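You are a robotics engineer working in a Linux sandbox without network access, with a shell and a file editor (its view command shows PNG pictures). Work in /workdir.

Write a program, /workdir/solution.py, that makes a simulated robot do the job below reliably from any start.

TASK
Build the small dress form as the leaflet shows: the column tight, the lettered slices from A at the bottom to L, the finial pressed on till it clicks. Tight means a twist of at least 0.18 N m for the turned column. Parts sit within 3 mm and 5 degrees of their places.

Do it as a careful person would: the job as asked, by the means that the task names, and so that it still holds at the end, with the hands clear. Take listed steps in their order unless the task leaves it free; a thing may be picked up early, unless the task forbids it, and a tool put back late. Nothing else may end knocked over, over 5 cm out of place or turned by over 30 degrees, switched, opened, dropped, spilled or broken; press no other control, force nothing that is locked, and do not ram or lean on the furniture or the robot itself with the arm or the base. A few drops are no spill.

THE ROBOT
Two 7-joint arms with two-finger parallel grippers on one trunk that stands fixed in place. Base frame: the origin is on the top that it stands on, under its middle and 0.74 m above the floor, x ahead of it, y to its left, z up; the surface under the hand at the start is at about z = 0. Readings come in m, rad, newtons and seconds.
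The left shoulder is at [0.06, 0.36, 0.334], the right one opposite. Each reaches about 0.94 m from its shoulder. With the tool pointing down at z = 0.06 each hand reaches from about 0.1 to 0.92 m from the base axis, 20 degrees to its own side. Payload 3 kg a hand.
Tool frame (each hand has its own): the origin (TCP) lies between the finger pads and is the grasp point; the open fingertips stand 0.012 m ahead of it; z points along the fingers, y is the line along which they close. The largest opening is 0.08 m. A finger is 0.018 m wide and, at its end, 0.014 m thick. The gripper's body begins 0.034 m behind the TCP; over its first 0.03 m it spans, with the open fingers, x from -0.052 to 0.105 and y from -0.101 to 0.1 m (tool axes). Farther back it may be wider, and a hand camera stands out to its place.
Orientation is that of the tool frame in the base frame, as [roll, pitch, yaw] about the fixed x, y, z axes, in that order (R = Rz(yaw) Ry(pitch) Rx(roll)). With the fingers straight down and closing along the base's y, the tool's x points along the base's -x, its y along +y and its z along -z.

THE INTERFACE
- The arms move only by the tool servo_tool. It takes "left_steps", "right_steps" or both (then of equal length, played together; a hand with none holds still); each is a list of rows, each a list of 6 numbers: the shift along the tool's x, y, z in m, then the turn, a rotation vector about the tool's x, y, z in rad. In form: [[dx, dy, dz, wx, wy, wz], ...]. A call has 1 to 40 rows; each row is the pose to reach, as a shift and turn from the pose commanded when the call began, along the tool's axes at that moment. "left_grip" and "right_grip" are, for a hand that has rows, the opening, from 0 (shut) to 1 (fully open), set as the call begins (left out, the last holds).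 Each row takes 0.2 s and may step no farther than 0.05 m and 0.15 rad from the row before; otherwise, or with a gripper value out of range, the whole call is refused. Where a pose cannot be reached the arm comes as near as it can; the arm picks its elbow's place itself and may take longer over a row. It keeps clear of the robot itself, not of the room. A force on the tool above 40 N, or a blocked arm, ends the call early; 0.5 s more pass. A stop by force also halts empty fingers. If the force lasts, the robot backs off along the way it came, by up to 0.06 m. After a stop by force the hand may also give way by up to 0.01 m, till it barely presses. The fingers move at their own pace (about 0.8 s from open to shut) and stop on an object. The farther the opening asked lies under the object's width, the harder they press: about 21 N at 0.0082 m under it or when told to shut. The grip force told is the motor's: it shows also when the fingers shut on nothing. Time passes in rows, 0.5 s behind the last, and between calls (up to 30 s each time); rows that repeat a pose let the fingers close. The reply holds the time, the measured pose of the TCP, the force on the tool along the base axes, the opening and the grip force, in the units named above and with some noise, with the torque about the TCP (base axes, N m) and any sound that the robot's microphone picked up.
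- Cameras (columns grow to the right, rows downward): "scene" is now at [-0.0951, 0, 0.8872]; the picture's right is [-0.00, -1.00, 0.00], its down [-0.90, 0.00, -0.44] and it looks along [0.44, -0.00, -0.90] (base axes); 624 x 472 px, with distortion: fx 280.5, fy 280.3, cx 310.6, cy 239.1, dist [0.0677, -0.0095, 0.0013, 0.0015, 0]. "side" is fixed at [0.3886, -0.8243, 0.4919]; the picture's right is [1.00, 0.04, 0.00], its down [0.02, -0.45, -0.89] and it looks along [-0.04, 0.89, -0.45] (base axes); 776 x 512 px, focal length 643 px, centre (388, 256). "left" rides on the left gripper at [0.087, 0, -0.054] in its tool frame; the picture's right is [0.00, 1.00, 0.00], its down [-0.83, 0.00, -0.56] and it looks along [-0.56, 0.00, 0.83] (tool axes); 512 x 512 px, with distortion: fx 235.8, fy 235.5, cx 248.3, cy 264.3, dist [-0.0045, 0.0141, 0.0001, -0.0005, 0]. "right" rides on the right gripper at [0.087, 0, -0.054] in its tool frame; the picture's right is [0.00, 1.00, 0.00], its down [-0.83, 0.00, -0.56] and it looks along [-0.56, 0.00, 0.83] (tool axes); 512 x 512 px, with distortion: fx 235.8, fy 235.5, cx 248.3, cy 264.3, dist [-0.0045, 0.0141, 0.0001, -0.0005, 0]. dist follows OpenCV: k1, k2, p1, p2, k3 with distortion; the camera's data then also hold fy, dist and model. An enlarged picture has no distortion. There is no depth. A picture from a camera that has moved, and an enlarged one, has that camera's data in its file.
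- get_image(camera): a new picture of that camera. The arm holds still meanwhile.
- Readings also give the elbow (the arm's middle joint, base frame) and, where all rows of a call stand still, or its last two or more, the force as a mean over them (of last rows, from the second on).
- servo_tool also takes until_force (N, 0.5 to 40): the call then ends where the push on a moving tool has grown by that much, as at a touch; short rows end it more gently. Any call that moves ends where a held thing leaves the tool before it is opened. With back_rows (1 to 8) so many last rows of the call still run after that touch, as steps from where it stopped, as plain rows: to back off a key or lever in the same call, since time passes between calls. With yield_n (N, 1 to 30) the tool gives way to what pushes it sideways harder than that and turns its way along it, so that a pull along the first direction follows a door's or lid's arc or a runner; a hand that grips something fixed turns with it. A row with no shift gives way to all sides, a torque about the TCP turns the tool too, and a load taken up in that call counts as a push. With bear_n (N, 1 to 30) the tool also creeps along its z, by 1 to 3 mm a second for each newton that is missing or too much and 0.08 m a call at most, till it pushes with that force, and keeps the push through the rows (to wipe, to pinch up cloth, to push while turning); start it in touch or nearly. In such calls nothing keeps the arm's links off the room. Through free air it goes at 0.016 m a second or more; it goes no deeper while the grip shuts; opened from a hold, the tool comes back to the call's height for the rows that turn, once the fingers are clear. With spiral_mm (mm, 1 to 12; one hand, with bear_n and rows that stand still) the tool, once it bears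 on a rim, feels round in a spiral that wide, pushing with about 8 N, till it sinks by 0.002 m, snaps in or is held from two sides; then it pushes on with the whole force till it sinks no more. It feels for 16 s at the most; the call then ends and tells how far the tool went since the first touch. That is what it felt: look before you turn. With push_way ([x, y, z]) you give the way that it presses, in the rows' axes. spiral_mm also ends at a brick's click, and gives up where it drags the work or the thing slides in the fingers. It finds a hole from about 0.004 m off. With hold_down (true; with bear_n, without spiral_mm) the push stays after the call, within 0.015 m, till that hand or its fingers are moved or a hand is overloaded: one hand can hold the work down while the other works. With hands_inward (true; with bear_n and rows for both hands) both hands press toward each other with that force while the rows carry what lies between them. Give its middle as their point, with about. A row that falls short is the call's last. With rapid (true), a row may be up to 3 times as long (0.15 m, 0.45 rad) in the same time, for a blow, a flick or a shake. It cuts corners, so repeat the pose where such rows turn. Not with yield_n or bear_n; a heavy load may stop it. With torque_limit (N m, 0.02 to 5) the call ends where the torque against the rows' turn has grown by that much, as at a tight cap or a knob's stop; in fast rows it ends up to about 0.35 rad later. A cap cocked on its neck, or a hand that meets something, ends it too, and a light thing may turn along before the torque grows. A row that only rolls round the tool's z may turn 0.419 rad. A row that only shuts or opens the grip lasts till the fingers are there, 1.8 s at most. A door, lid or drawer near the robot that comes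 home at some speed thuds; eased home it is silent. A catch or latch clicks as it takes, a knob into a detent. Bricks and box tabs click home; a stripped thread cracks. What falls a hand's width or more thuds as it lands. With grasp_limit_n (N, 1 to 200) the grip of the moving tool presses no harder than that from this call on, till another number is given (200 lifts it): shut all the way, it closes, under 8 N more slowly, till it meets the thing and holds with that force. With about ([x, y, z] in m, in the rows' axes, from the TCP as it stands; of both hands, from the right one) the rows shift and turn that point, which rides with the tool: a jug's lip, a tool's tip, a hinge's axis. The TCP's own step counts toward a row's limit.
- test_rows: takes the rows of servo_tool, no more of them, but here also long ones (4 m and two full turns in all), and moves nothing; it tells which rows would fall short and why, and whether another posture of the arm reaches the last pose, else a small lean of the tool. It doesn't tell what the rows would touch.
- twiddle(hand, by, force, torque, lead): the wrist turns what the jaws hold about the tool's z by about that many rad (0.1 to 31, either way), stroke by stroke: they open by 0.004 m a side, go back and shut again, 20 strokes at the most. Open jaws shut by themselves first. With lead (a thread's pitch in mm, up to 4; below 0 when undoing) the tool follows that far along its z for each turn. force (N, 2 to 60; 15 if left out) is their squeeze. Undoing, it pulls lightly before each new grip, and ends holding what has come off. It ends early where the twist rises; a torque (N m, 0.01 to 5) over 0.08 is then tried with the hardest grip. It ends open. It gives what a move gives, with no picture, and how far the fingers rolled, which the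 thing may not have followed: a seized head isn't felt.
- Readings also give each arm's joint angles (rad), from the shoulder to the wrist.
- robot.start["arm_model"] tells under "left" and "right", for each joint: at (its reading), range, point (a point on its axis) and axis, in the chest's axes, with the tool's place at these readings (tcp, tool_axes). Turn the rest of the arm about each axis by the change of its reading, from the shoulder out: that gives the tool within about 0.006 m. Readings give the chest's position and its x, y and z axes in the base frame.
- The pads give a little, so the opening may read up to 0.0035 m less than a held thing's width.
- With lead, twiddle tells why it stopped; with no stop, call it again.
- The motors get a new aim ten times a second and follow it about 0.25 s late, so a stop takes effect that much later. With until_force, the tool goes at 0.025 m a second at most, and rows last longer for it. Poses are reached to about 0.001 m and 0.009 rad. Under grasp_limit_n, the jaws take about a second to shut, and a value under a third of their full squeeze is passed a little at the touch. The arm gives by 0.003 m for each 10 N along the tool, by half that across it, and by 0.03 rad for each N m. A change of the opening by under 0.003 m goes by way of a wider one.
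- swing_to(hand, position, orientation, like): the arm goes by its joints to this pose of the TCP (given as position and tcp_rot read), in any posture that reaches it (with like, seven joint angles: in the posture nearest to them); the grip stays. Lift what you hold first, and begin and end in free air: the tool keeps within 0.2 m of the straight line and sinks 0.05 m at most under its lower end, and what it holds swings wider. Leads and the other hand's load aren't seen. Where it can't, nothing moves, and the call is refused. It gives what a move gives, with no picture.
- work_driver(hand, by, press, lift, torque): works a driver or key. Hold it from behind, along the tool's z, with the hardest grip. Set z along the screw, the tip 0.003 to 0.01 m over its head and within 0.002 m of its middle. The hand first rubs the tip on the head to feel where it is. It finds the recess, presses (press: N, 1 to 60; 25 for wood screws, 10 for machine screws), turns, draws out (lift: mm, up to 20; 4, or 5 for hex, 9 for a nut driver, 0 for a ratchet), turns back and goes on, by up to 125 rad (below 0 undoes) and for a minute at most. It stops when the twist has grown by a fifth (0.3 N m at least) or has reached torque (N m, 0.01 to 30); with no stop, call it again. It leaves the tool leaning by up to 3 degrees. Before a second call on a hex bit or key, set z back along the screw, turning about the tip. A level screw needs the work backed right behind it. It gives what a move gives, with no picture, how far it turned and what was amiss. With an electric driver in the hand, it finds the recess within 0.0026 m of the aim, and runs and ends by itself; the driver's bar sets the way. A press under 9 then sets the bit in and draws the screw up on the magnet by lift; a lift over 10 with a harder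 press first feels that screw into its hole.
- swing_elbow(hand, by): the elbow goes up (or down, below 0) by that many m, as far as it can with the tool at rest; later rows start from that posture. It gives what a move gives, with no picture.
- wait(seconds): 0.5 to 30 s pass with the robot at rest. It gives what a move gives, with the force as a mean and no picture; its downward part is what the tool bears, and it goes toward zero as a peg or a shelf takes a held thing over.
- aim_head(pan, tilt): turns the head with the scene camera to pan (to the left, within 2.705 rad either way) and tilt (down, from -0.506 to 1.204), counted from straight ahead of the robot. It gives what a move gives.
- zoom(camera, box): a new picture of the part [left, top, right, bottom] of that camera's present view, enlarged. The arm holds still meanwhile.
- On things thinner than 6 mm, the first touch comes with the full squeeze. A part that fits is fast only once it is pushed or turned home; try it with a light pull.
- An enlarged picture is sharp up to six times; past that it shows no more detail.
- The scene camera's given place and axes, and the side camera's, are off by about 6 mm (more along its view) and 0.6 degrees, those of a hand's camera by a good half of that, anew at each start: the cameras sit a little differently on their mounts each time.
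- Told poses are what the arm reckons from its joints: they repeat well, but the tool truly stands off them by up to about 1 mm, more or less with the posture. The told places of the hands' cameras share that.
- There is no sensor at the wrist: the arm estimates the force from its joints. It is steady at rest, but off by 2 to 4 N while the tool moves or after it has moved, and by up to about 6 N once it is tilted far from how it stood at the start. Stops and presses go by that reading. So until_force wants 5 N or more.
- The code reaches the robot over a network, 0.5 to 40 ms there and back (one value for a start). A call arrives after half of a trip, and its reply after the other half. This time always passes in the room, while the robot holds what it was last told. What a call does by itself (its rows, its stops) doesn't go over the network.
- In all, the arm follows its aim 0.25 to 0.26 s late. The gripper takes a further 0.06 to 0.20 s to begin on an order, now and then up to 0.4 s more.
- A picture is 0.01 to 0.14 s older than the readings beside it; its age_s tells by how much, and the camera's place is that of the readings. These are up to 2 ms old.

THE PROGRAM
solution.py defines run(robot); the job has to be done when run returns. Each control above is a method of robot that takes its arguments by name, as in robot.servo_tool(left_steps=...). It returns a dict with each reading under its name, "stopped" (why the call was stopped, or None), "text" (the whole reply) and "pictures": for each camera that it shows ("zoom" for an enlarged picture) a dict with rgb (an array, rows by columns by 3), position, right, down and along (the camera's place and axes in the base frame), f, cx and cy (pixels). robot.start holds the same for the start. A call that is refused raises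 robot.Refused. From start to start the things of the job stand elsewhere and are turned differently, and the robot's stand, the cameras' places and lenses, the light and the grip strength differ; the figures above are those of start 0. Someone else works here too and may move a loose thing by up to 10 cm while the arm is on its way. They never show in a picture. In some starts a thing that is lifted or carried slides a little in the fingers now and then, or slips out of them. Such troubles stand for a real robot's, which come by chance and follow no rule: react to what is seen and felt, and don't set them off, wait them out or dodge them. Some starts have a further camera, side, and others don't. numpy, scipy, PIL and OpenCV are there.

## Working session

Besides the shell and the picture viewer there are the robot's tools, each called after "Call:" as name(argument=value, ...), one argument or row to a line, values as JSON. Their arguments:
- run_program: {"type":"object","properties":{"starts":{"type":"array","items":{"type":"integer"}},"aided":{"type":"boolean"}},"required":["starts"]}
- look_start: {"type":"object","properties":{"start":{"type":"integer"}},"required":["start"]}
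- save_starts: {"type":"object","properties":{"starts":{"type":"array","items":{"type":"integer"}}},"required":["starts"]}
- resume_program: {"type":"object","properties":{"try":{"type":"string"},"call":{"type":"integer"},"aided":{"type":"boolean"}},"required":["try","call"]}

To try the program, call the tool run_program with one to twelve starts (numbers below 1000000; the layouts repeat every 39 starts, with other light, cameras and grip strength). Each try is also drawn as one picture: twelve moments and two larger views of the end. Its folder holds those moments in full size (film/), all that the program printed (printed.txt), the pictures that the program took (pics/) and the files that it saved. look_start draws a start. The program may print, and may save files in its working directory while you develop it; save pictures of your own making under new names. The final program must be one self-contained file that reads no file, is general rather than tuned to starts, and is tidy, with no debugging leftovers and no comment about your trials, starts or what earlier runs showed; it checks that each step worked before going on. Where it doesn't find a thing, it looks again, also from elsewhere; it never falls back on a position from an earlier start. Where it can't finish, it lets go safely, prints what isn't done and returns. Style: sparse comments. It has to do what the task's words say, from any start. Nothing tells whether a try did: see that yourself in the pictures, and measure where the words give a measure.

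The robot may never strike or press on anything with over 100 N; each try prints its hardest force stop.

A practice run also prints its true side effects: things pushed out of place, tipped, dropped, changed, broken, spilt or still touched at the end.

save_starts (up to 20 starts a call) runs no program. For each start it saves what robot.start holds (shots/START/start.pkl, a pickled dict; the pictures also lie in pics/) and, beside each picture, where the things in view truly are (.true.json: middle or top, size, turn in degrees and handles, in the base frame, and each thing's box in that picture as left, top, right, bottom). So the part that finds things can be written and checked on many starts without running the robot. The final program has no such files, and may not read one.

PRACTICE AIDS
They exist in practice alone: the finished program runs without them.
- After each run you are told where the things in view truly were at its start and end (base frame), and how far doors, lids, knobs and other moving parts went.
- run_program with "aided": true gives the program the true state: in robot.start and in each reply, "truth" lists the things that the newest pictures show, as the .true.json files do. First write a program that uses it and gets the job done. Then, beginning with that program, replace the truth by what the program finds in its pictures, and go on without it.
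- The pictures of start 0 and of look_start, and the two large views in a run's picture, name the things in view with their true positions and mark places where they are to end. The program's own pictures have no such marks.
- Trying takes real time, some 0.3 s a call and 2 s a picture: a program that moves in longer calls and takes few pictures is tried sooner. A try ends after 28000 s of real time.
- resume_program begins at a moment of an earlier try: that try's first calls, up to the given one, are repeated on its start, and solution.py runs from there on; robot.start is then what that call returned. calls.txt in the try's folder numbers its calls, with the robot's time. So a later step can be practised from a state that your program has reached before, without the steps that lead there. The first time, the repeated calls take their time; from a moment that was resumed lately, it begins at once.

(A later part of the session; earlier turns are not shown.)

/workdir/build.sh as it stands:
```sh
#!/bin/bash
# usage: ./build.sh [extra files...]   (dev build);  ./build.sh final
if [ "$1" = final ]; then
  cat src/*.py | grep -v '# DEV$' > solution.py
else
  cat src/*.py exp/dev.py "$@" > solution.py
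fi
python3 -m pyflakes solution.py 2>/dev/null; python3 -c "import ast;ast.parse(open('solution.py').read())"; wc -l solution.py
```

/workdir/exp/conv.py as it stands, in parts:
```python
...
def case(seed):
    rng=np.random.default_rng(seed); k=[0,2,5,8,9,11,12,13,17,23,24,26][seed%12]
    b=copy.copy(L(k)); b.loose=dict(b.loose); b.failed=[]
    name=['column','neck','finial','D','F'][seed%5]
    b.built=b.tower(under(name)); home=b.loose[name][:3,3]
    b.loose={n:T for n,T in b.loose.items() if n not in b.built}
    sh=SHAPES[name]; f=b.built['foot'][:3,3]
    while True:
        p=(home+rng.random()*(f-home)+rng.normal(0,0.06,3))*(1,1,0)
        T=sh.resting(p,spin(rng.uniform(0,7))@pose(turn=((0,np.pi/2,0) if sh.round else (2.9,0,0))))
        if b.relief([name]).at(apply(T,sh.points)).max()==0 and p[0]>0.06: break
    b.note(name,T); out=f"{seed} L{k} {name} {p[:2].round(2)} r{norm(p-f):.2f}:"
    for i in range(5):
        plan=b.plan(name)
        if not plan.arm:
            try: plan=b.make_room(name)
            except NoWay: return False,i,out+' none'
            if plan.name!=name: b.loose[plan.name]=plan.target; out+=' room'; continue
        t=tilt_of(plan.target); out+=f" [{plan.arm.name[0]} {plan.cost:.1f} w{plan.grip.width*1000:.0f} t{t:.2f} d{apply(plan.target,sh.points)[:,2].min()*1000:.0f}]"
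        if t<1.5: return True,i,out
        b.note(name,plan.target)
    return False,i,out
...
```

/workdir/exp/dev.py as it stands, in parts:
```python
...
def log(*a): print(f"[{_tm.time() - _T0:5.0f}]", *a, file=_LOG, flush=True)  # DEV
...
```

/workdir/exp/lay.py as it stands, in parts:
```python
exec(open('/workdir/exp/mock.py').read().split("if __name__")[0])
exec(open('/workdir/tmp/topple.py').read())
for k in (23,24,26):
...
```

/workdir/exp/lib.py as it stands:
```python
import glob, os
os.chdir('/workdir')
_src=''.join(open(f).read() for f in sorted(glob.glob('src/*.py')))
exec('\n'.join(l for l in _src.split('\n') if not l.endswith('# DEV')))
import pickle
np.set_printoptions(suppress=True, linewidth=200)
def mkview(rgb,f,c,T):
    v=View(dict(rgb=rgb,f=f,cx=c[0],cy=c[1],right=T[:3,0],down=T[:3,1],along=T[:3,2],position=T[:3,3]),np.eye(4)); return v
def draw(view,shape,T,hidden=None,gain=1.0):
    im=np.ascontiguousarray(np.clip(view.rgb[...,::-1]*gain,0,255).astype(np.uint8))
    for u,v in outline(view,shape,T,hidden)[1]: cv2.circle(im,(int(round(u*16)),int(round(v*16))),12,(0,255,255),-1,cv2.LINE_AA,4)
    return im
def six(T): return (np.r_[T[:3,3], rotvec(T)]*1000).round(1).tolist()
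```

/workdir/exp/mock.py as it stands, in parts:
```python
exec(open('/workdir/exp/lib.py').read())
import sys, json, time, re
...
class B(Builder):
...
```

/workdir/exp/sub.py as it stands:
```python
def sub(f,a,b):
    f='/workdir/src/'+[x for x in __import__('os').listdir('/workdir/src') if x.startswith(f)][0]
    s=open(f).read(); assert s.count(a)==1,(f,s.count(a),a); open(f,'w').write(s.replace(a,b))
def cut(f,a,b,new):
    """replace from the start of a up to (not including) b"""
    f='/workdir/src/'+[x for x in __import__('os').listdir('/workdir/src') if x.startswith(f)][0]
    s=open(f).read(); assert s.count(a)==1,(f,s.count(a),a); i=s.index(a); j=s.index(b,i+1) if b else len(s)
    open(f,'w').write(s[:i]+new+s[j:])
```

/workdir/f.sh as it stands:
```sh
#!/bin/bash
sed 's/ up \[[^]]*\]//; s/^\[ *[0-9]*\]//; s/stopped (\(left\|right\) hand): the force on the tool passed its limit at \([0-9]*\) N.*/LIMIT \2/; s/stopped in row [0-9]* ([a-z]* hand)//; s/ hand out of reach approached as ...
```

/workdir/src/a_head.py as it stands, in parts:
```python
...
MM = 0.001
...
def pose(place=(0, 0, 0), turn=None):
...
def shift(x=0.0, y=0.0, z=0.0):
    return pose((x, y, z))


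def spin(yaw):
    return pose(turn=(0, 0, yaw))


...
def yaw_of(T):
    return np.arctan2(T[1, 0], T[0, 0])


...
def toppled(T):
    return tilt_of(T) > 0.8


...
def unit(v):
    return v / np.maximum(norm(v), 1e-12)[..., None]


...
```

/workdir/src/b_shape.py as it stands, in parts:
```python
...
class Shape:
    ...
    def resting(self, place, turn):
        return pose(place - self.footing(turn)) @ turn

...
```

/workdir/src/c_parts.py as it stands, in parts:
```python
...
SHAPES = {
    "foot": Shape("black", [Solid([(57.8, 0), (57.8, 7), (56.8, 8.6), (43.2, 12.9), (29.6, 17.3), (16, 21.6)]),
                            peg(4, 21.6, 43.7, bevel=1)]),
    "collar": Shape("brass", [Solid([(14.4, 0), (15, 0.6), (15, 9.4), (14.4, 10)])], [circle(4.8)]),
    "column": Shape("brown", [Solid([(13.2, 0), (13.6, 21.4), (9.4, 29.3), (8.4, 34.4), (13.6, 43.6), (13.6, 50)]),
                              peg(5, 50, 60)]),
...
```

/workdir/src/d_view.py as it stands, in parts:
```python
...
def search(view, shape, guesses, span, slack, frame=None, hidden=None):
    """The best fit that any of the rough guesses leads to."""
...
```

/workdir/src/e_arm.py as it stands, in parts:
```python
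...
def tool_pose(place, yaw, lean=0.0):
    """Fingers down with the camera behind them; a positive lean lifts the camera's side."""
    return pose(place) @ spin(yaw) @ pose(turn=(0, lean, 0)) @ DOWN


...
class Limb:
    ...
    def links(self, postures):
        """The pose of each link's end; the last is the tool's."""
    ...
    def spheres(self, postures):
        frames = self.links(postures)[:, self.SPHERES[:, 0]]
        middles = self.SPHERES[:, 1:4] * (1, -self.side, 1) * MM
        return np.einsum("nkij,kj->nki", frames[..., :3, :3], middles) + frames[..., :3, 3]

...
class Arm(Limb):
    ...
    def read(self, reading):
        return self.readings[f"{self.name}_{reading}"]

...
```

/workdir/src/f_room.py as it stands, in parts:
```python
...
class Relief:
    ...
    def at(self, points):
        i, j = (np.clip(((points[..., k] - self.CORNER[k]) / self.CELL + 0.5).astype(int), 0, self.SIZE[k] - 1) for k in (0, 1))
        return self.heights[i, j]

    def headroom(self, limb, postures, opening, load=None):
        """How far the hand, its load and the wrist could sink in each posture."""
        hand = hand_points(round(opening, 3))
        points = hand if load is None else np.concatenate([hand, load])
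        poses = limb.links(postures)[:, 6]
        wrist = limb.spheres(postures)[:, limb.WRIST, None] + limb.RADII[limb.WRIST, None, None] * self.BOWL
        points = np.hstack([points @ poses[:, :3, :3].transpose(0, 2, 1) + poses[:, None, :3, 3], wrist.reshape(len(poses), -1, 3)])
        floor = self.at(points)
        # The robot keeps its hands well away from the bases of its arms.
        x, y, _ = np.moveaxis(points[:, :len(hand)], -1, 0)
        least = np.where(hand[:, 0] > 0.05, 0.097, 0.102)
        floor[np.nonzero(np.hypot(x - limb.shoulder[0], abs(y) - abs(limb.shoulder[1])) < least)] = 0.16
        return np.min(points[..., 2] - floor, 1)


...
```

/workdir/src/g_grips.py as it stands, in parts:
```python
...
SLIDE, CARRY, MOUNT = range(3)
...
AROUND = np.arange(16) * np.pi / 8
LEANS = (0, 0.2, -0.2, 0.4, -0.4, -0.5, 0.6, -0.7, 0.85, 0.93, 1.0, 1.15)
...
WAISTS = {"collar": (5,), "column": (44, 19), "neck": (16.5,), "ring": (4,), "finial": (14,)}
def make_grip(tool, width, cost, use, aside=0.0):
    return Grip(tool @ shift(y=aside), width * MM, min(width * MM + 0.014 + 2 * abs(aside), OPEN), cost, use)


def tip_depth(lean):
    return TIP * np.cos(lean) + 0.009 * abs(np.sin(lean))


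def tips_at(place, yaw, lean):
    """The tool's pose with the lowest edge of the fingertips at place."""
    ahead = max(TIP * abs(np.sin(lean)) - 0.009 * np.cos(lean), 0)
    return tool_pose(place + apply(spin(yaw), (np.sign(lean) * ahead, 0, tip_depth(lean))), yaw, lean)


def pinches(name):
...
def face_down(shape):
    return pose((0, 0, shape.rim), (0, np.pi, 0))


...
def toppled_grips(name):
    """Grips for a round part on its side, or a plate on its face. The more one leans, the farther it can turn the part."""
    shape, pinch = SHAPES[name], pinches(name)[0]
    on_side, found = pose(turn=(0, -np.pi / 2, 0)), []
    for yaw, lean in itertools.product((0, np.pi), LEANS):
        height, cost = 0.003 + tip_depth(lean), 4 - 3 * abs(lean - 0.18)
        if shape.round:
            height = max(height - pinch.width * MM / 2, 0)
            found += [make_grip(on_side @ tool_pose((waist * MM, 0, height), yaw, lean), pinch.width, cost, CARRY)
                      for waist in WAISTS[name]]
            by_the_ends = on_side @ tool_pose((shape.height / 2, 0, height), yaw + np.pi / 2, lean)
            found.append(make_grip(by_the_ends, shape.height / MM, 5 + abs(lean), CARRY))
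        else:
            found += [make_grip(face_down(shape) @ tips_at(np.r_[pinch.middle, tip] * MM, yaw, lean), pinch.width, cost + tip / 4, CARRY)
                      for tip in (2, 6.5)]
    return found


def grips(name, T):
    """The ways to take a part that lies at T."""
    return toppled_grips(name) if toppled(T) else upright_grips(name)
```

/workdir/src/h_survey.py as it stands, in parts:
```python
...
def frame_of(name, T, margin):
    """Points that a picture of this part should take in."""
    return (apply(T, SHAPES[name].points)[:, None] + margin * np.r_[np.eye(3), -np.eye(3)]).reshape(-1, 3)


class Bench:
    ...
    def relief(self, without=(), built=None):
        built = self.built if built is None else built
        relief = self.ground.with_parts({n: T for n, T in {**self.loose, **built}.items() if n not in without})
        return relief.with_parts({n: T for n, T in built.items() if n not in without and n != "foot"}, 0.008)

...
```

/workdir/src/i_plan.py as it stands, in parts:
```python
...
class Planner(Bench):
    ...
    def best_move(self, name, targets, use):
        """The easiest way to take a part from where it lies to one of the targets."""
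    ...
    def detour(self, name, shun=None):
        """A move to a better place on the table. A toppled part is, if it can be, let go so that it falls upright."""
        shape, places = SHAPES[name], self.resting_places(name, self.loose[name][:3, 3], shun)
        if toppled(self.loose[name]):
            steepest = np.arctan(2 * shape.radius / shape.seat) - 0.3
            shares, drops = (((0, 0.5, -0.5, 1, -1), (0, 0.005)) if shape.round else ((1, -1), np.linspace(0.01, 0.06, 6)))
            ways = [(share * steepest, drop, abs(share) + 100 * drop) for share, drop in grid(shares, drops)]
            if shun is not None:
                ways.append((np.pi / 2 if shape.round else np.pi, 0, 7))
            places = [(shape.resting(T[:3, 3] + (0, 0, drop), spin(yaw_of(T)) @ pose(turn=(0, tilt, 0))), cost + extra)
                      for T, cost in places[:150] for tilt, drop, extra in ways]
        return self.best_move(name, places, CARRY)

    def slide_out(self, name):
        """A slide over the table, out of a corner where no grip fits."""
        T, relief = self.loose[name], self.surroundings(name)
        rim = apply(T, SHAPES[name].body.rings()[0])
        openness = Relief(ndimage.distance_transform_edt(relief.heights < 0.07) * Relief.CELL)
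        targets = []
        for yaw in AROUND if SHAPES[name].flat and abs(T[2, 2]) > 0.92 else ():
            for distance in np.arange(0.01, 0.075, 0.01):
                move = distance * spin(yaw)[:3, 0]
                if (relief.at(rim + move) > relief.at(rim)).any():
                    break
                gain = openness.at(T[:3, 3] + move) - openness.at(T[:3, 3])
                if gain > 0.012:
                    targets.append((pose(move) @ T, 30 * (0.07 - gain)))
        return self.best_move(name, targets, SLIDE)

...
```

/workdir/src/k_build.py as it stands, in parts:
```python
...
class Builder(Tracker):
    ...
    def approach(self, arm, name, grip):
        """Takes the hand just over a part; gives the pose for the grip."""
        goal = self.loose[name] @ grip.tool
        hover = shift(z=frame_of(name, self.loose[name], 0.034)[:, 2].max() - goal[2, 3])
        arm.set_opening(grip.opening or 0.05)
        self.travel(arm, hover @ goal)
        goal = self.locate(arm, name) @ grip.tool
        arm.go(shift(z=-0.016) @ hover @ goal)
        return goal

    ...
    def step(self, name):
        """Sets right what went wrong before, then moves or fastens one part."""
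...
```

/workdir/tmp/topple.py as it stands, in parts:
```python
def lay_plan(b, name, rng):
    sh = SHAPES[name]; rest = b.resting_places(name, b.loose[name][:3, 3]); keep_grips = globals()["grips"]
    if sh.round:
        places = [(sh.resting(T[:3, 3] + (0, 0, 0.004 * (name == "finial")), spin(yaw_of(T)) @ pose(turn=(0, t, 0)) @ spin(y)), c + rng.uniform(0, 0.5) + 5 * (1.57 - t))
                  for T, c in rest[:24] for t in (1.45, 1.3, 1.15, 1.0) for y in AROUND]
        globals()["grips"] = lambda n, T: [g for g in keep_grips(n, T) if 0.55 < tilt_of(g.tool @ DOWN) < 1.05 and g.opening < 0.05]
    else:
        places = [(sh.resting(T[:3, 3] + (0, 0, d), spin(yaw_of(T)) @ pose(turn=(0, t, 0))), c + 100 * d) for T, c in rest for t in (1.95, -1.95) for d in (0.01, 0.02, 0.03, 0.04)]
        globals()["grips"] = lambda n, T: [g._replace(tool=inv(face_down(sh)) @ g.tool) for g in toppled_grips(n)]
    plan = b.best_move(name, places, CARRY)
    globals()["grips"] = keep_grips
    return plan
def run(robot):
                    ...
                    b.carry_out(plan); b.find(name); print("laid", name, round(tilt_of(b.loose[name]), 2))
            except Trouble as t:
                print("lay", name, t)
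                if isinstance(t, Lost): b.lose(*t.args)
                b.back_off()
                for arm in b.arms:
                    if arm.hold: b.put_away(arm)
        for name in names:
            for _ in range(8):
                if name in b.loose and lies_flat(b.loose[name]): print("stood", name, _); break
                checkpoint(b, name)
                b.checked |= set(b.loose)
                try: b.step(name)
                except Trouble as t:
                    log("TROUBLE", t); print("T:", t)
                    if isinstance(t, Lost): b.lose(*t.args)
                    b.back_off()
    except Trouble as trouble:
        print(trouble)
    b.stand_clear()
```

```bash
cd /workdir && cat > exp/lean.py <<'E'
import sys; sys.path.insert(0,'/workdir/exp')
from mock import *
b=B(R); a=b.arms[0]
def rep(a,q):
    q=np.array([q]); F=a.links(q)[0]; T=F[6]
    print('tcp',T[:3,3].round(3),'x',T[:3,0].round(2),'y',T[:3,1].round(2),'z',T[:3,2].round(2))
    S=a.spheres(q)[0]; print([(k,(S[k]*1000).round().tolist(),round((S[k,2]-a.RADII[k])*1000)) for k in range(9,17)])
    print('link5',F[5,:3,:].round(2).tolist())
rep(a,[-0.021,0.639,0.082,2.555,0.833,1.475,0.0])
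rows=[]
for f in glob.glob('runs/02[2-6]*/log.txt'):
    for l in open(f):
        m=re.search(r' ([\d.]+) ([lr]) s.* M (\[.*?\])',l)
        if m: rows.append((f[5:16],m[1],m[2],eval(m[3])))
out=[]
for k,s in enumerate('lr'):
    rr=[r for r in rows if r[2]==s]; arm=b.arms[k]; q=np.array([r[3] for r in rr]); low=(arm.spheres(q)[...,2]-arm.RADII)[:,9:16]; T=arm.links(q)[:,6]
    out+=[(round(low[i].min()*1000),int(low[i].argmin())+9,rr[i][:3],round(T[i,2,3]*1000),round(float(np.arctan2(T[i,2,0],-T[i,2,2])),2)) for i in range(len(rr))]
for o in sorted(out)[:14]: print(o)
print([o for o in sorted(out,key=lambda o:o[3]) if o[4]>1.1][:12])
E
python3 exp/lean.py; ls runs/026_start32/film
```

```text
tcp [0.232 0.192 0.058] x [-0.01 -0.02  1.  ] y [-0.71  0.71  0.  ] z [-0.71 -0.71 -0.03]
[(9, [388.0, 347.0, 361.0], 301), (10, [428.0, 296.0, 251.0], 206), (11, [377.0, 337.0, 151.0], 96), (12, [430.0, 284.0, 151.0], 96), (13, [408.0, 369.0, 65.0], 13), (14, [373.0, 334.0, 63.0], 13), (15, [331.0, 291.0, 62.0], 14), (16, [283.0, 243.0, 60.0], 18)]
link5 [[-0.01, -0.71, -0.71, 0.38], [-0.02, 0.71, -0.71, 0.34], [1.0, 0.0, -0.03, 0.06]]
(-7, 13, ('022_start61', '625.4', 'l'), 58, 1.62)
(-7, 13, ('022_start61', '626.3', 'l'), 58, 1.62)
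(6, 13, ('025_start26', '71.2', 'l'), 53, 1.55)
(7, 13, ('025_start26', '72.1', 'l'), 54, 1.55)
(11, 13, ('026_start26', '242.9', 'r'), 64, 1.57)
(11, 13, ('026_start26', '243.8', 'r'), 65, 1.58)
(13, 13, ('026_start26', '167.8', 'r'), 58, 1.54)
(13, 13, ('026_start26', '168.7', 'r'), 58, 1.54)
(13, 13, ('026_start32', '102.4', 'l'), 58, 1.55)
(13, 13, ('026_start32', '103.5', 'l'), 58, 1.55)
(14, 13, ('025_start23', '70.6', 'l'), 62, 1.55)
(14, 13, ('025_start23', '71.5', 'l'), 62, 1.55)
(18, 13, ('026_start23', '91.8', 'l'), 63, 1.54)
(18, 13, ('026_start23', '93.1', 'l'), 63, 1.54)
[(38, 15, ('025_start32', '235.1', 'l'), 30, 1.16), (6, 13, ('025_start26', '71.2', 'l'), 53, 1.55), (7, 13, ('025_start26', '72.1', 'l'), 54, 1.55), (13, 13, ('026_start32', '102.4', 'l'), 58, 1.55), (13, 13, ('026_start32', '103.5', 'l'), 58, 1.55), (-7, 13, ('022_start61', '625.4', 'l'), 58, 1.62), (-7, 13, ('022_start61', '626.3', 'l'), 58, 1.62), (13, 13, ('026_start26', '167.8', 'r'), 58, 1.54), (13, 13, ('026_start26', '168.7', 'r'), 58, 1.54), (68, 15, ('025_start32', '232.6', 'l'), 60, 1.16), (14, 13, ('025_start23', '70.6', 'l'), 62, 1.55), (14, 13, ('025_start23', '71.5', 'l'), 62, 1.55)]
00_0s.png
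01_18s.png
02_44s.png
03_88s.png
04_105s.png
05_130s.png
06_167s.png
07_201s.png
08_238s.png
09_282s.png
10_355s.png
11_407s.png
```

```bash
cd /workdir && python3 - <<'E'
exec(open('/workdir/exp/sub.py').read())
sub('f','''        points = np.hstack([points @''','''        wrist[..., 2] -= 0.018 * (wrist[..., 2] < 0.055)
        points = np.hstack([points @''')
sub('k','''        hover = shift(z=frame_of(name, self.loose[name], 0.034)[:, 2].max() - goal[2, 3])''',
'''        hover = shift(z=frame_of(name, self.loose[name], 0.034)[:, 2].max() + 0.6 * grip.opening * abs(goal[2, 1]) - goal[2, 3])''')
cut('g','''    """Grips for a round part on its side''','''def grips(name, T):''','''    """Grips for a round part on its side, or a plate on its face. The more one leans, the farther it can turn the part."""
    shape, on_side, found = SHAPES[name], pose(turn=(0, -np.pi / 2, 0)), []
    for side, lean in itertools.product((0, 1), LEANS):
        cost = 4 - 3 * abs(lean - 0.18)
        if shape.round:
            width = pinches(name)[0].width
            height = max(0.003 + tip_depth(lean) - width * MM / 2, 0)
            found += [make_grip(on_side @ tool_pose((waist * MM, 0, height), side * np.pi, lean), width, cost, CARRY)
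                      for waist in WAISTS[name]]
            by_the_ends = on_side @ tool_pose((shape.height / 2, 0, height), (side + 0.5) * np.pi, lean)
            found.append(make_grip(by_the_ends, shape.height / MM, 5 + abs(lean), CARRY))
        else:
            found += [make_grip(face_down(shape) @ tips_at(np.r_[pinch.middle, pinch.tip] * MM, pinch.yaws[side], lean),
                                pinch.width, cost + pinch.cost, CARRY) for pinch in pinches(name) if pinch.cost < 2]
    return found


''')
cut('i','''            steepest = np.arctan(2''','''        return self.best_move(name, places, CARRY)''','''            steepest = np.diag(np.arctan(np.ptp(shape.points, axis=0)[[1, 0, 2]] / shape.seat) - 0.3)
            options = (([1], (0, 0.5, -0.5, 1, -1), (0, 0.005)) if shape.round else ([0, 1], (1, -1), (0.025, 0.04, 0.055, 0.07)))
            ways = [(share * steepest[axis], drop, abs(share) + 60 * drop) for axis, share, drop in itertools.product(*options)]
            if shun is not None:
                ways.append(((0, np.pi / 2 if shape.round else np.pi, 0), 0, 7))
            places = [(shape.resting(T[:3, 3] + (0, 0, drop), spin(yaw_of(T)) @ pose(turn=tilt)), cost + extra)
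                      for T, cost in places[:120] for tilt, drop, extra in ways]
''')
sub('i','''        for yaw in AROUND if SHAPES[name].flat and abs(T[2, 2]) > 0.92 else ():
            for distance in np.arange(0.01, 0.075, 0.01):
                move = distance * spin(yaw)[:3, 0]
                if (relief.at(rim + move) > relief.at(rim)).any():
''','''        for yaw in AROUND if SHAPES[name].flat and abs(T[2, 2]) > 0.92 else ():
            for distance in np.arange(0.01, 0.075, 0.01):
                move = distance * spin(yaw)[:3, 0]
                downhill = T[2, 2] * T[:3, 2] @ unit(move) > 0.05
                if downhill or (relief.at(rim + move) > relief.at(rim)).any():
''')
s=open('tmp/topple.py').read()
s=s.replace("(0.01, 0.02, 0.03, 0.04)]","(0.03, 0.045, 0.06)]").replace("for g in toppled_grips(n)]","for g in toppled_grips(n) if abs(g.tool[1, 1]) > 0.9]")
s=s.replace("                try: b.step(name)\n","                if name in b.loose and not toppled(b.loose[name]): print('leaning', name); break\n                try: b.step(name)\n").replace("range(8)","range(12)")
open('tmp/topple.py','w').write(s)
s=open('exp/conv.py').read()
s=s.replace("['column','neck','finial','D','F']","['B','G','L','D','F']").replace("(2.9,0,0)","(2.6 if name=='L' else 2.85,0,0)")
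open('exp/conv.py','w').write(s)
E
./build.sh tmp/topple.py; time V=1 OMP_NUM_THREADS=1 timeout 560 python3 exp/conv.py 0 12
```

```text
2086 solution.py
11 of 12 Counter({0: 7, 1: 3, 3: 1})
0 L0 B [ 0.29 -0.02] r0.11: [l 16.1 w0 t2.85 d0] [r 13.1 w56 t1.12 d70]
1 L2 G [0.45 0.24] r0.14: [l 9.5 w64 t0.97 d40]
2 L5 L [ 0.41 -0.24] r0.19: [r 11.6 w62 t0.90 d55]
3 L8 D [0.18 0.18] r0.30: [r 15.7 w0 t2.85 d0] [r 10.0 w49 t1.10 d40]
4 L9 F [0.47 0.03] r0.11: [r 17.4 w0 t2.85 d0] [l 17.0 w0 t2.85 d0] [r 17.0 w0 t2.85 d0] [l 8.9 w60 t0.95 d40]
5 L11 B [ 0.21 -0.08] r0.14: [r 15.2 w56 t1.12 d70]
6 L12 G [0.5  0.09] r0.21: [r 10.4 w42 t1.07 d40]
7 L13 L [ 0.47 -0.09] r0.10: none
8 L17 D [ 0.28 -0.18] r0.23: [r 8.8 w49 t1.10 d25]
9 L23 F [ 0.49 -0.37] r0.33: [r 11.9 w40 t1.06 d55]
10 L24 B [ 0.23 -0.11] r0.14: [l 15.6 w0 t2.85 d0] [r 8.3 w56 t1.12 d25]
11 L26 G [0.44 0.1 ] r0.13: [r 9.9 w42 t1.07 d40]
real	1m24.286s
user	2m8.249s
sys	0m13.630s
```

```bash
cd /workdir && python3 - <<'E'
exec(open('/workdir/exp/sub.py').read())
sub('i','(0.025, 0.04, 0.055, 0.07)','(0.025, 0.04, 0.055)')
E
./build.sh tmp/topple.py
```

```text
2086 solution.py
```

Call:
run_program(
  starts=[23,32],
)

```text
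start 23: the program ran to its end; ended at 324 s after 229 calls; force stops 0; side effects: none; picture: runs/027_start23/film.png
truly, at the start (base frame, m): form foot middle [0.377, -0.063, 0.022], turned -90.0 degrees; column collar middle [0.263, -0.04, 0.005], turned 162.0 degrees; hip plate middle [0.482, -0.015, 0.011], turned -88.0 degrees; form slice middle [0.384, 0.089, 0.01], turned 115.0 degrees; form slice middle [0.281, -0.403, 0.01], turned -74.0 degrees; form slice middle [0.147, 0.234, 0.01], turned 118.0 degrees; form slice middle [0.331, -0.211, 0.01], turned 107.0 degrees; form slice middle [0.484, 0.194, 0.01], turned 20.0 degrees; form slice middle [0.517, -0.359, 0.01], turned 170.0 degrees; form slice middle [0.476, 0.079, 0.01], turned -89.0 degrees; form slice middle [0.236, -0.269, 0.01], turned -61.0 degrees; form slice middle [0.346, 0.231, 0.01], turned 120.0 degrees; form slice middle [0.386, -0.345, 0.01], turned 73.0 degrees; form slice middle [0.165, 0.0, 0.01], turned 171.0 degrees; form slice middle [0.443, -0.224, 0.011], turned -10.0 degrees; form neck middle [0.139, 0.105, 0.019], turned 57.0 degrees
truly, at the end (base frame, m): form foot middle [0.377, -0.063, 0.022], turned -90.0 degrees; column collar middle [0.263, -0.04, 0.005], turned 162.0 degrees; hip plate middle [0.482, -0.015, 0.011], turned -88.0 degrees; form slice middle [0.384, 0.089, 0.01], turned 115.0 degrees; form slice middle [0.281, -0.403, 0.01], turned -74.0 degrees; form slice middle [0.147, 0.234, 0.01], turned 118.0 degrees; form slice middle [0.375, -0.247, 0.01], turned 15.0 degrees; form slice middle [0.484, 0.194, 0.01], turned 20.0 degrees; form slice middle [0.517, -0.359, 0.01], turned 170.0 degrees; form slice middle [0.476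, 0.079, 0.01], turned -89.0 degrees; form slice middle [0.236, -0.269, 0.01], turned -61.0 degrees; form slice middle [0.346, 0.231, 0.01], turned 120.0 degrees; form slice middle [0.386, -0.345, 0.01], turned 73.0 degrees; form slice middle [0.165, 0.0, 0.01], turned 171.0 degrees; form slice middle [0.272, 0.095, 0.017], turned 136.0 degrees; form neck middle [0.139, 0.105, 0.019], turned 57.0 degrees
laid L 2.95
laid D 3.09
stood D 2
T: L lies otherwise than thought
T: L lies otherwise than thought
T: L lies otherwise than thought
T: L lies otherwise than thought
T: L lies otherwise than thought
leaning L

start 32: the program ran to its end; ended at 203 s after 132 calls; force stops 0; side effects: none; picture: runs/027_start32/film.png
truly, at the start (base frame, m): form foot middle [0.38, -0.029, 0.022], turned -81.0 degrees; column collar middle [0.095, -0.155, 0.005], turned -7.0 degrees; hip plate middle [0.494, -0.01, 0.011], turned -94.0 degrees; form slice middle [0.465, 0.095, 0.01], turned -170.0 degrees; form slice middle [0.261, -0.259, 0.01], turned 10.0 degrees; form slice middle [0.08, 0.141, 0.01], turned -179.0 degrees; form slice middle [0.399, -0.183, 0.01], turned 69.0 degrees; form slice middle [0.37, 0.299, 0.01], turned 163.0 degrees; form slice middle [0.534, -0.312, 0.01], turned 122.0 degrees; form slice middle [0.477, 0.197, 0.01], turned -68.0 degrees; form slice middle [0.299, -0.155, 0.01], turned -6.0 degrees; form slice middle [0.337, 0.192, 0.01], turned 132.0 degrees; form slice middle [0.386, -0.288, 0.01], turned 89.0 degrees; form slice middle [0.212, 0.099, 0.01], turned 140.0 degrees; form slice middle [0.493, -0.17, 0.011], turned 39.0 degrees; form neck middle [0.284, 0.384, 0.019], turned 83.0 degrees
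truly, at the end (base frame, m): form foot middle [0.38, -0.029, 0.022], turned -81.0 degrees; column collar middle [0.095, -0.155, 0.005], turned -7.0 degrees; hip plate middle [0.494, -0.01, 0.011], turned -94.0 degrees; form slice middle [0.465, 0.095, 0.01], turned -170.0 degrees; form slice middle [0.261, -0.259, 0.01], turned 10.0 degrees; form slice middle [0.08, 0.141, 0.01], turned -179.0 degrees; form slice middle [0.433, -0.216, 0.01], turned -44.0 degrees; form slice middle [0.37, 0.299, 0.01], turned 163.0 degrees; form slice middle [0.534, -0.312, 0.01], turned 122.0 degrees; form slice middle [0.249, 0.188, 0.01], turned -97.0 degrees; form slice middle [0.299, -0.155, 0.01], turned -6.0 degrees; form slice middle [0.337, 0.192, 0.01], turned 132.0 degrees; form slice middle [0.386, -0.288, 0.01], turned 89.0 degrees; form slice middle [0.212, 0.099, 0.01], turned 140.0 degrees; form slice middle [0.493, -0.17, 0.011], turned 39.0 degrees; form neck middle [0.284, 0.384, 0.019], turned 83.0 degrees
laid G 2.8
lay D D has moved or fallen
stood D 3
stood G 2
```

```bash
cd /workdir && cat build.sh && wc -l src/* && cat full.sh lg.sh ctx.sh
```

```text
#!/bin/bash
# usage: ./build.sh [extra files...]   (dev build);  ./build.sh final
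if [ "$1" = final ]; then
  cat src/*.py | grep -v '# DEV$' > solution.py
else
  cat src/*.py exp/dev.py "$@" > solution.py
fi
python3 -m pyflakes solution.py 2>/dev/null; python3 -c "import ast;ast.parse(open('solution.py').read())"; wc -l solution.py
   116 src/a_head.py
   105 src/b_shape.py
    58 src/c_parts.py
   248 src/d_view.py
   302 src/e_arm.py
   198 src/f_room.py
   101 src/g_grips.py
   208 src/h_survey.py
   176 src/i_plan.py
   180 src/j_track.py
   307 src/k_build.py
  1999 total
#!/bin/bash
sed 's/ M \[.*\]//; s/^\[ *[0-9]*\] *//; s/servo //; s/stopped in row.*force on the tool changed.*/FORCE/; s/,//g' runs/$1/log.txt | cut -c1-${W:-135}
#!/bin/bash
# usage: lg.sh RUN [grep-pattern] : compact log
grep -v '   patch\|calibration view' runs/$1/log.txt | sed 's/: the force on the tool changed by as much.*/ FORCE/; s/ M \[[^]]*\]//; s/  */ /g; s/, / /g' | grep -E "${2:-.}" | cut -c1-${W:-230}
#!/bin/bash
# ctx.sh RUN pattern before after [nth]
n=$(grep -n -E "$2" runs/$1/log.txt | sed -n "${5:-1}p" | cut -d: -f1); sed -n "$((n-$3)),$((n+$4))p" runs/$1/log.txt | sed 's/  */ /g; s/, / /g; s/: the force on the tool changed.*/ FORCE/; s/ TRUE.*//; s/\(\.[0-9][0-9]\)[0-9]*/\1/g' | ./f.sh ${W:-190}
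```

```bash
cd /workdir && cat src/a_head.py src/b_shape.py src/c_parts.py
```

```text
"""Builds the dress form: collar, column, hip plate, slices A to L, neck, ring and finial."""
import contextlib
import copy
import functools
import itertools
import re
from collections import Counter, namedtuple

import cv2
import numpy as np
from scipy import ndimage
from scipy.optimize import least_squares
from scipy.spatial.transform import Rotation

MM = 0.001
HANDS = ("left", "right")
SLICES = tuple("ABCDEFGHIJKL")
# Shares of a part's edges that must be found in a picture.
LIKELY, SURE = 0.4, 0.55
ORDER = ("collar", "column", "hip") + SLICES + ("neck", "ring", "finial")


class Trouble(Exception):
    """A step did not work."""


class NoWay(Trouble):
    """A hand cannot get there."""


class Unseen(Trouble):
    """A picture does not show what it should."""


class Lost(Trouble):
    """A part is not where it was thought to be; the arguments are its name and its last place."""

    def __str__(self):
        return f"{self.args[0]} has moved or fallen"


# ---------------------------------------------------------------- poses (4 x 4)

def pose(place=(0, 0, 0), turn=None):
    T = np.eye(4)
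    T[:3, 3] = place
    if turn is not None:
        turn = np.asarray(turn, float)
        T[:3, :3] = turn if turn.ndim == 2 else cv2.Rodrigues(turn)[0]
    return T


def shift(x=0.0, y=0.0, z=0.0):
    return pose((x, y, z))


def spin(yaw):
    return pose(turn=(0, 0, yaw))


def inv(T):
    return pose(-T[:3, :3].T @ T[:3, 3], T[:3, :3].T)


def apply(T, points):
    return np.asarray(points) @ T[:3, :3].T + T[:3, 3]


def rotvec(T):
    return Rotation.from_matrix(T[:3, :3]).as_rotvec()


def yaw_of(T):
    return np.arctan2(T[1, 0], T[0, 0])


def tilt_of(T):
    return np.arccos(np.clip(T[2, 2], -1, 1))


def level(T):
    return pose(T[:3, 3]) @ spin(yaw_of(T))


def lies_flat(T):
    return tilt_of(T) < 0.05 and T[2, 3] < 0.004


def toppled(T):
    return tilt_of(T) > 0.8


def wrap(angle):
    return (angle + np.pi) % (2 * np.pi) - np.pi


def norm(v):
    return np.sqrt(np.sum(np.square(v), -1))


def unit(v):
    return v / np.maximum(norm(v), 1e-12)[..., None]


def apart(A, B):
    return norm(A[:3, 3] - B[:3, 3]), norm(rotvec(inv(A) @ B))


def between(A, B, t):
    return pose(A[:3, 3] + t * (B[:3, 3] - A[:3, 3]), (A @ pose(turn=t * rotvec(inv(A) @ B)))[:3, :3])


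def grid(*axes):
    return np.stack(np.meshgrid(*axes, indexing="ij"), -1).reshape(-1, len(axes))


# ---------------------------------------------------------------- shapes of the parts

class Solid:
    """An outline swept upward along a profile of (scale, height) pairs; lengths in mm."""
    SIDES = 64

    def __init__(self, profile, outline=(1, 1, 1, 2), x=0.0):
        self.half, self.front, self.back, self.power = outline
        self.profile = np.array(profile, float) * MM
        self.at = np.array([x * MM, 0.0])
        angles = np.arange(self.SIDES + 1) * 2 * np.pi / self.SIDES
        rays = np.c_[np.cos(angles) * self.half, np.sin(angles) * (self.front + self.back) / 2]
        self.curve = rays / self.gauge(rays)[:, None]
        self.tangent = unit(self.curve[np.r_[1:self.SIDES + 1, 1]] - self.curve[np.r_[-2, :self.SIDES]])

    def gauge(self, xy):
        depth = np.where(xy[..., 1] < 0, self.front, self.back)
        return (abs(xy[..., 0] / self.half) ** self.power + abs(xy[..., 1] / depth) ** self.power) ** (1 / self.power)

    def surface(self, level, side):
        level, side = np.broadcast_arrays(level, side)
        scale, z = (np.interp(level, np.arange(len(self.profile)), c) for c in self.profile.T)
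        x, y = (np.interp(side, np.arange(self.SIDES + 1), c) for c in self.curve.T)
        return np.stack([self.at[0] + scale * x, scale * y, z], -1)

    def rings(self):
        return self.surface(np.arange(len(self.profile))[:, None], np.arange(self.SIDES + 1))

    def holds(self, points):
        scale, z = self.profile.T
        inside = (points[..., 2] > z[0]) & (points[..., 2] < z[-1])
        p = points[inside]
        inside[inside] = self.gauge(p[:, :2] - self.at) < 0.995 * np.interp(p[:, 2], z, scale)
        return inside

    def edges(self, eye):
        """Level, side and direction of points on the rims and the silhouette as seen from eye."""
        rings = self.rings()
        along = np.c_[self.tangent, np.zeros(self.SIDES + 1)]
        rise = np.diff(rings, axis=0)
        cap = np.broadcast_to([0.0, 0.0, 1.0], (1,) + along.shape)
        normals = np.concatenate([-cap, unit(np.cross(along, rise)), cap])
        sight = unit(eye - rings)
        below, above = np.sum(normals[:-1] * sight, -1), np.sum(normals[1:] * sight, -1)
        sharp = np.sum(np.cross(normals[1:], normals[:-1]) * along, -1) > 0.8
        level, side = np.nonzero(((below * above < 0) | (sharp & (below > 0.12) & (above > 0.12)))[:, :-1])
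        stride = np.clip(np.round(1.2 * MM / norm(rings[:, 1] - rings[:, 0])), 1, 6).astype(int)
        keep = side % stride[level] == 0
        found = [(level[keep], side[keep], along[side[keep]])]
        for k, s in zip(*np.nonzero(above[:-1, :-1] * above[:-1, 1:] < 0)):
            n = int(norm(rise[k, s]) / (1.3 * MM))
            share = above[k, s] / (above[k, s] - above[k, s + 1])
            found.append((k + (np.arange(n) + 0.5) / max(n, 1), np.full(n, s + share), np.tile(unit(rise[k, s]), (n, 1))))
        return [np.concatenate(column) for column in zip(*found)]


class Shape:
    """A part: its solids, the lines on its top face, and the height at which the next part sits."""

    def __init__(self, colour, solids, marks=(), bevel=0.0):
        self.colour, self.solids, self.body = colour, solids, solids[0]
        self.rim = self.body.profile[-1, 1]
        self.seat = self.rim + bevel * MM
        self.height = max(s.profile[-1, 1] for s in solids)
        self.round, self.flat = self.body.half == 1, self.rim < 0.015
        self.radius = self.body.half * self.body.profile[:, 0].max()
        self.points = np.concatenate([s.rings()[:, :-1:4].reshape(-1, 3) for s in solids])
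        self.bands = [np.r_[a, b][::2] for s in solids for a, b in zip(s.rings(), s.rings()[1:])]
        self.marks = [np.c_[np.reshape(m, (-1, 2)) * MM, np.full(np.size(m) // 2, self.rim)] for m in marks]
        points, ways = [np.zeros((0, 3))], [np.zeros((0, 3))]
        for mark in self.marks:
            for a, b in zip(mark, np.roll(mark, -1, 0)):
                n = max(1, int(norm(b - a) / (1.3 * MM)))
                points.append(a + (b - a) * ((np.arange(n) + 1) / (n + 1))[:, None])
                ways.append(np.tile(unit(b - a), (n, 1)))
        self.mark_edges = np.concatenate(points), np.concatenate(ways)

    def footing(self, T):
        """The place under the part's middle, level with its lowest point."""
        return np.r_[apply(T, (0, 0, self.seat / 2))[:2], apply(T, self.points)[:, 2].min()]

    def resting(self, place, turn):
        return pose(place - self.footing(turn)) @ turn

    def hides(self, points, eye):
        steps = (0.8 + 0.6 * np.arange(44) + 0.04 * np.arange(44) ** 2) * MM
        steps = steps + np.maximum(norm(points) - norm(self.points).max(), 0)[:, None]
        trail = points[:, None] + unit(eye - points)[:, None] * steps[..., None]
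        return np.any([s.holds(trail).any(1) for s in self.solids], 0)

    def edges(self, eye):
        found = [self.mark_edges]
        for solid in self.solids:
            level, side, ways = solid.edges(eye)
            found.append((solid.surface(level, side), ways))
        points, ways = (np.concatenate(column) for column in zip(*found))
        seen = ~self.hides(points, eye)
        return points[seen], ways[seen]


def circle(radius):
    angles = np.arange(24) * np.pi / 12
    return radius * np.c_[np.cos(angles), np.sin(angles)]


# Outlines of the printed letters on the slices' tops: x, y pairs in tenths of a mm.
LETTERS = {
    "A": [[-81, -134, -20, 33, 20, 34, 80, -134, 47, -134, 32, -91, -32, -92, -47, -134],
          [-25, -66, 25, -66, 0, 8]],
    "B": [[-68, -134, -68, 33, 25, 33, 55, 25, 69, 7, 71, -15, 62, -35, 41, -45, 64, -52, 78, -70, 80, -95, 72,
           -117, 51, -129, 28, -134],
          [-34, -109, 32, -108, 46, -96, 46, -77, 40, -65, 26, -58, -34, -58],
          [-35, -34, 25, -34, 37, -22, 36, -3, 29, 4, 15, 8, -34, 8]],
    "C": [[-24, -134, -54, -119, -71, -95, -78, -60, -75, -16, -59, 12, -33, 29, 8, 35, 42, 29, 66, 12, 79, -12,
           49, -19, 36, -1, 19, 8, -4, 9, -23, 3, -36, -10, -43, -30, -44, -56, -40, -81, -27, -102, -5, -111, 17,
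           -111, 35, -103, 52, -80, 81, -91, 64, -116, 35, -133, 9, -137]],
    "D": [[-71, -134, -72, 33, 4, 32, 30, 26, 52, 12, 69, -9, 77, -42, 73, -77, 59, -105, 39, -123, 12, -133],
          [-39, -110, 6, -108, 24, -98, 38, -80, 44, -52, 41, -28, 32, -10, 15, 3, -7, 9, -39, 8]],
    "E": [[-67, -136, -68, 38, 69, 38, 70, 10, -33, 11, -32, -34, 61, -35, 61, -62, -33, -62, -32, -109, 74, -109,
           74, -137]],
    "F": [[-57, -140, -58, 33, 70, 33, 69, 7, -23, 7, -23, -50, 67, -50, 67, -76, -23, -76, -23, -141]],
    "G": [[-34, -125, -59, -108, -74, -79, -76, -38, -68, -8, -50, 14, -25, 26, 13, 30, 44, 21, 63, 5, 71, -10, 44,
           -18, 32, -4, 15, 5, -4, 5, -20, 1, -34, -11, -44, -30, -45, -70, -35, -92, -15, -105, 23, -105, 47, -95,
           47, -69, 9, -69, 10, -46, 74, -47, 75, -55, 75, -106, 53, -120, 25, -129, -6, -130]],
    "H": [[-70, -136, -71, -125, -70, 31, -38, 31, -38, -35, -27, -37, 37, -37, 39, -22, 39, 31, 71, 31, 71, -136,
           44, -136, 38, -133, 39, -63, -38, -63, -38, -136]],
    "I": [[-18, -139, -19, 35, 17, 35, 17, -139]],
    "J": [[-34, -135, -53, -121, -64, -93, -31, -88, -20, -110, -1, -114, 14, -108, 20, -92, 20, 8, -14, 8, -15,
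           34, 53, 34, 53, -92, 47, -115, 34, -130, 14, -138, -9, -140]],
    "K": [[-72, -134, -73, 32, -39, 33, -39, -44, 38, 33, 77, 33, 7, -37, 84, -134, 44, -134, -16, -56, -39, -73,
           -39, -134]],
    "L": [[-112, -88, -240, -87, -241, 86, -206, 86, -206, -61, -112, -61]],
}
# Half length, depth to the front and depth to the back of the oval plates, in mm.
OVALS = {"hip": (41, 24, 27), "A": (43, 26, 29), "B": (43.5, 26, 30.5), "C": (42, 25.5, 28.5), "D": (38.5, 24, 25),
         "E": (34, 22.5, 21), "F": (30, 21, 18.5), "G": (32, 23, 19.5), "H": (35, 27, 21.5), "I": (37.5, 33, 23),
         "J": (39.5, 29, 24), "K": (44.5, 21.5, 22.5), "L": (31, 15.5, 18)}


def peg(radius, base, top, x=0.0, bevel=1.15):
    return Solid([(radius, base), (radius, top - 1.7 * bevel), (radius - bevel, top)], x=x)


def plate(name):
    top = 13.5 if name == "hip" else 12.5
    pegs = [peg(5, top, top + 9.1)] if name == "L" else [peg(4.47, top, top + 7.2, 15), peg(2.97, top, top + 7.2, -15)]
    return Shape("brown" if name == "hip" else "tan", [Solid([(1, 0), (1, top)], OVALS[name] + (2.36,))] + pegs,
                 [np.array(line) / 10 for line in LETTERS.get(name, ())], bevel=0.5)


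SHAPES = {
    "foot": Shape("black", [Solid([(57.8, 0), (57.8, 7), (56.8, 8.6), (43.2, 12.9), (29.6, 17.3), (16, 21.6)]),
                            peg(4, 21.6, 43.7, bevel=1)]),
    "collar": Shape("brass", [Solid([(14.4, 0), (15, 0.6), (15, 9.4), (14.4, 10)])], [circle(4.8)]),
    "column": Shape("brown", [Solid([(13.2, 0), (13.6, 21.4), (9.4, 29.3), (8.4, 34.4), (13.6, 43.6), (13.6, 50)]),
                              peg(5, 50, 60)]),
    "neck": Shape("tan", [Solid([(14, 0), (12.5, 7), (12, 20)]), peg(3, 20, 38, bevel=0.8)]),
    "ring": Shape("red", [Solid([(12.9, 0), (13.5, 0.6), (13.5, 7.4), (12.9, 8)])], [circle(3.7)]),
    "finial": Shape("brown", [Solid([(7.1, 0), (8.5, 1.9), (8.5, 13), (7, 18.1), (2, 22.1)])]),
    **{name: plate(name) for name in OVALS},
}
```

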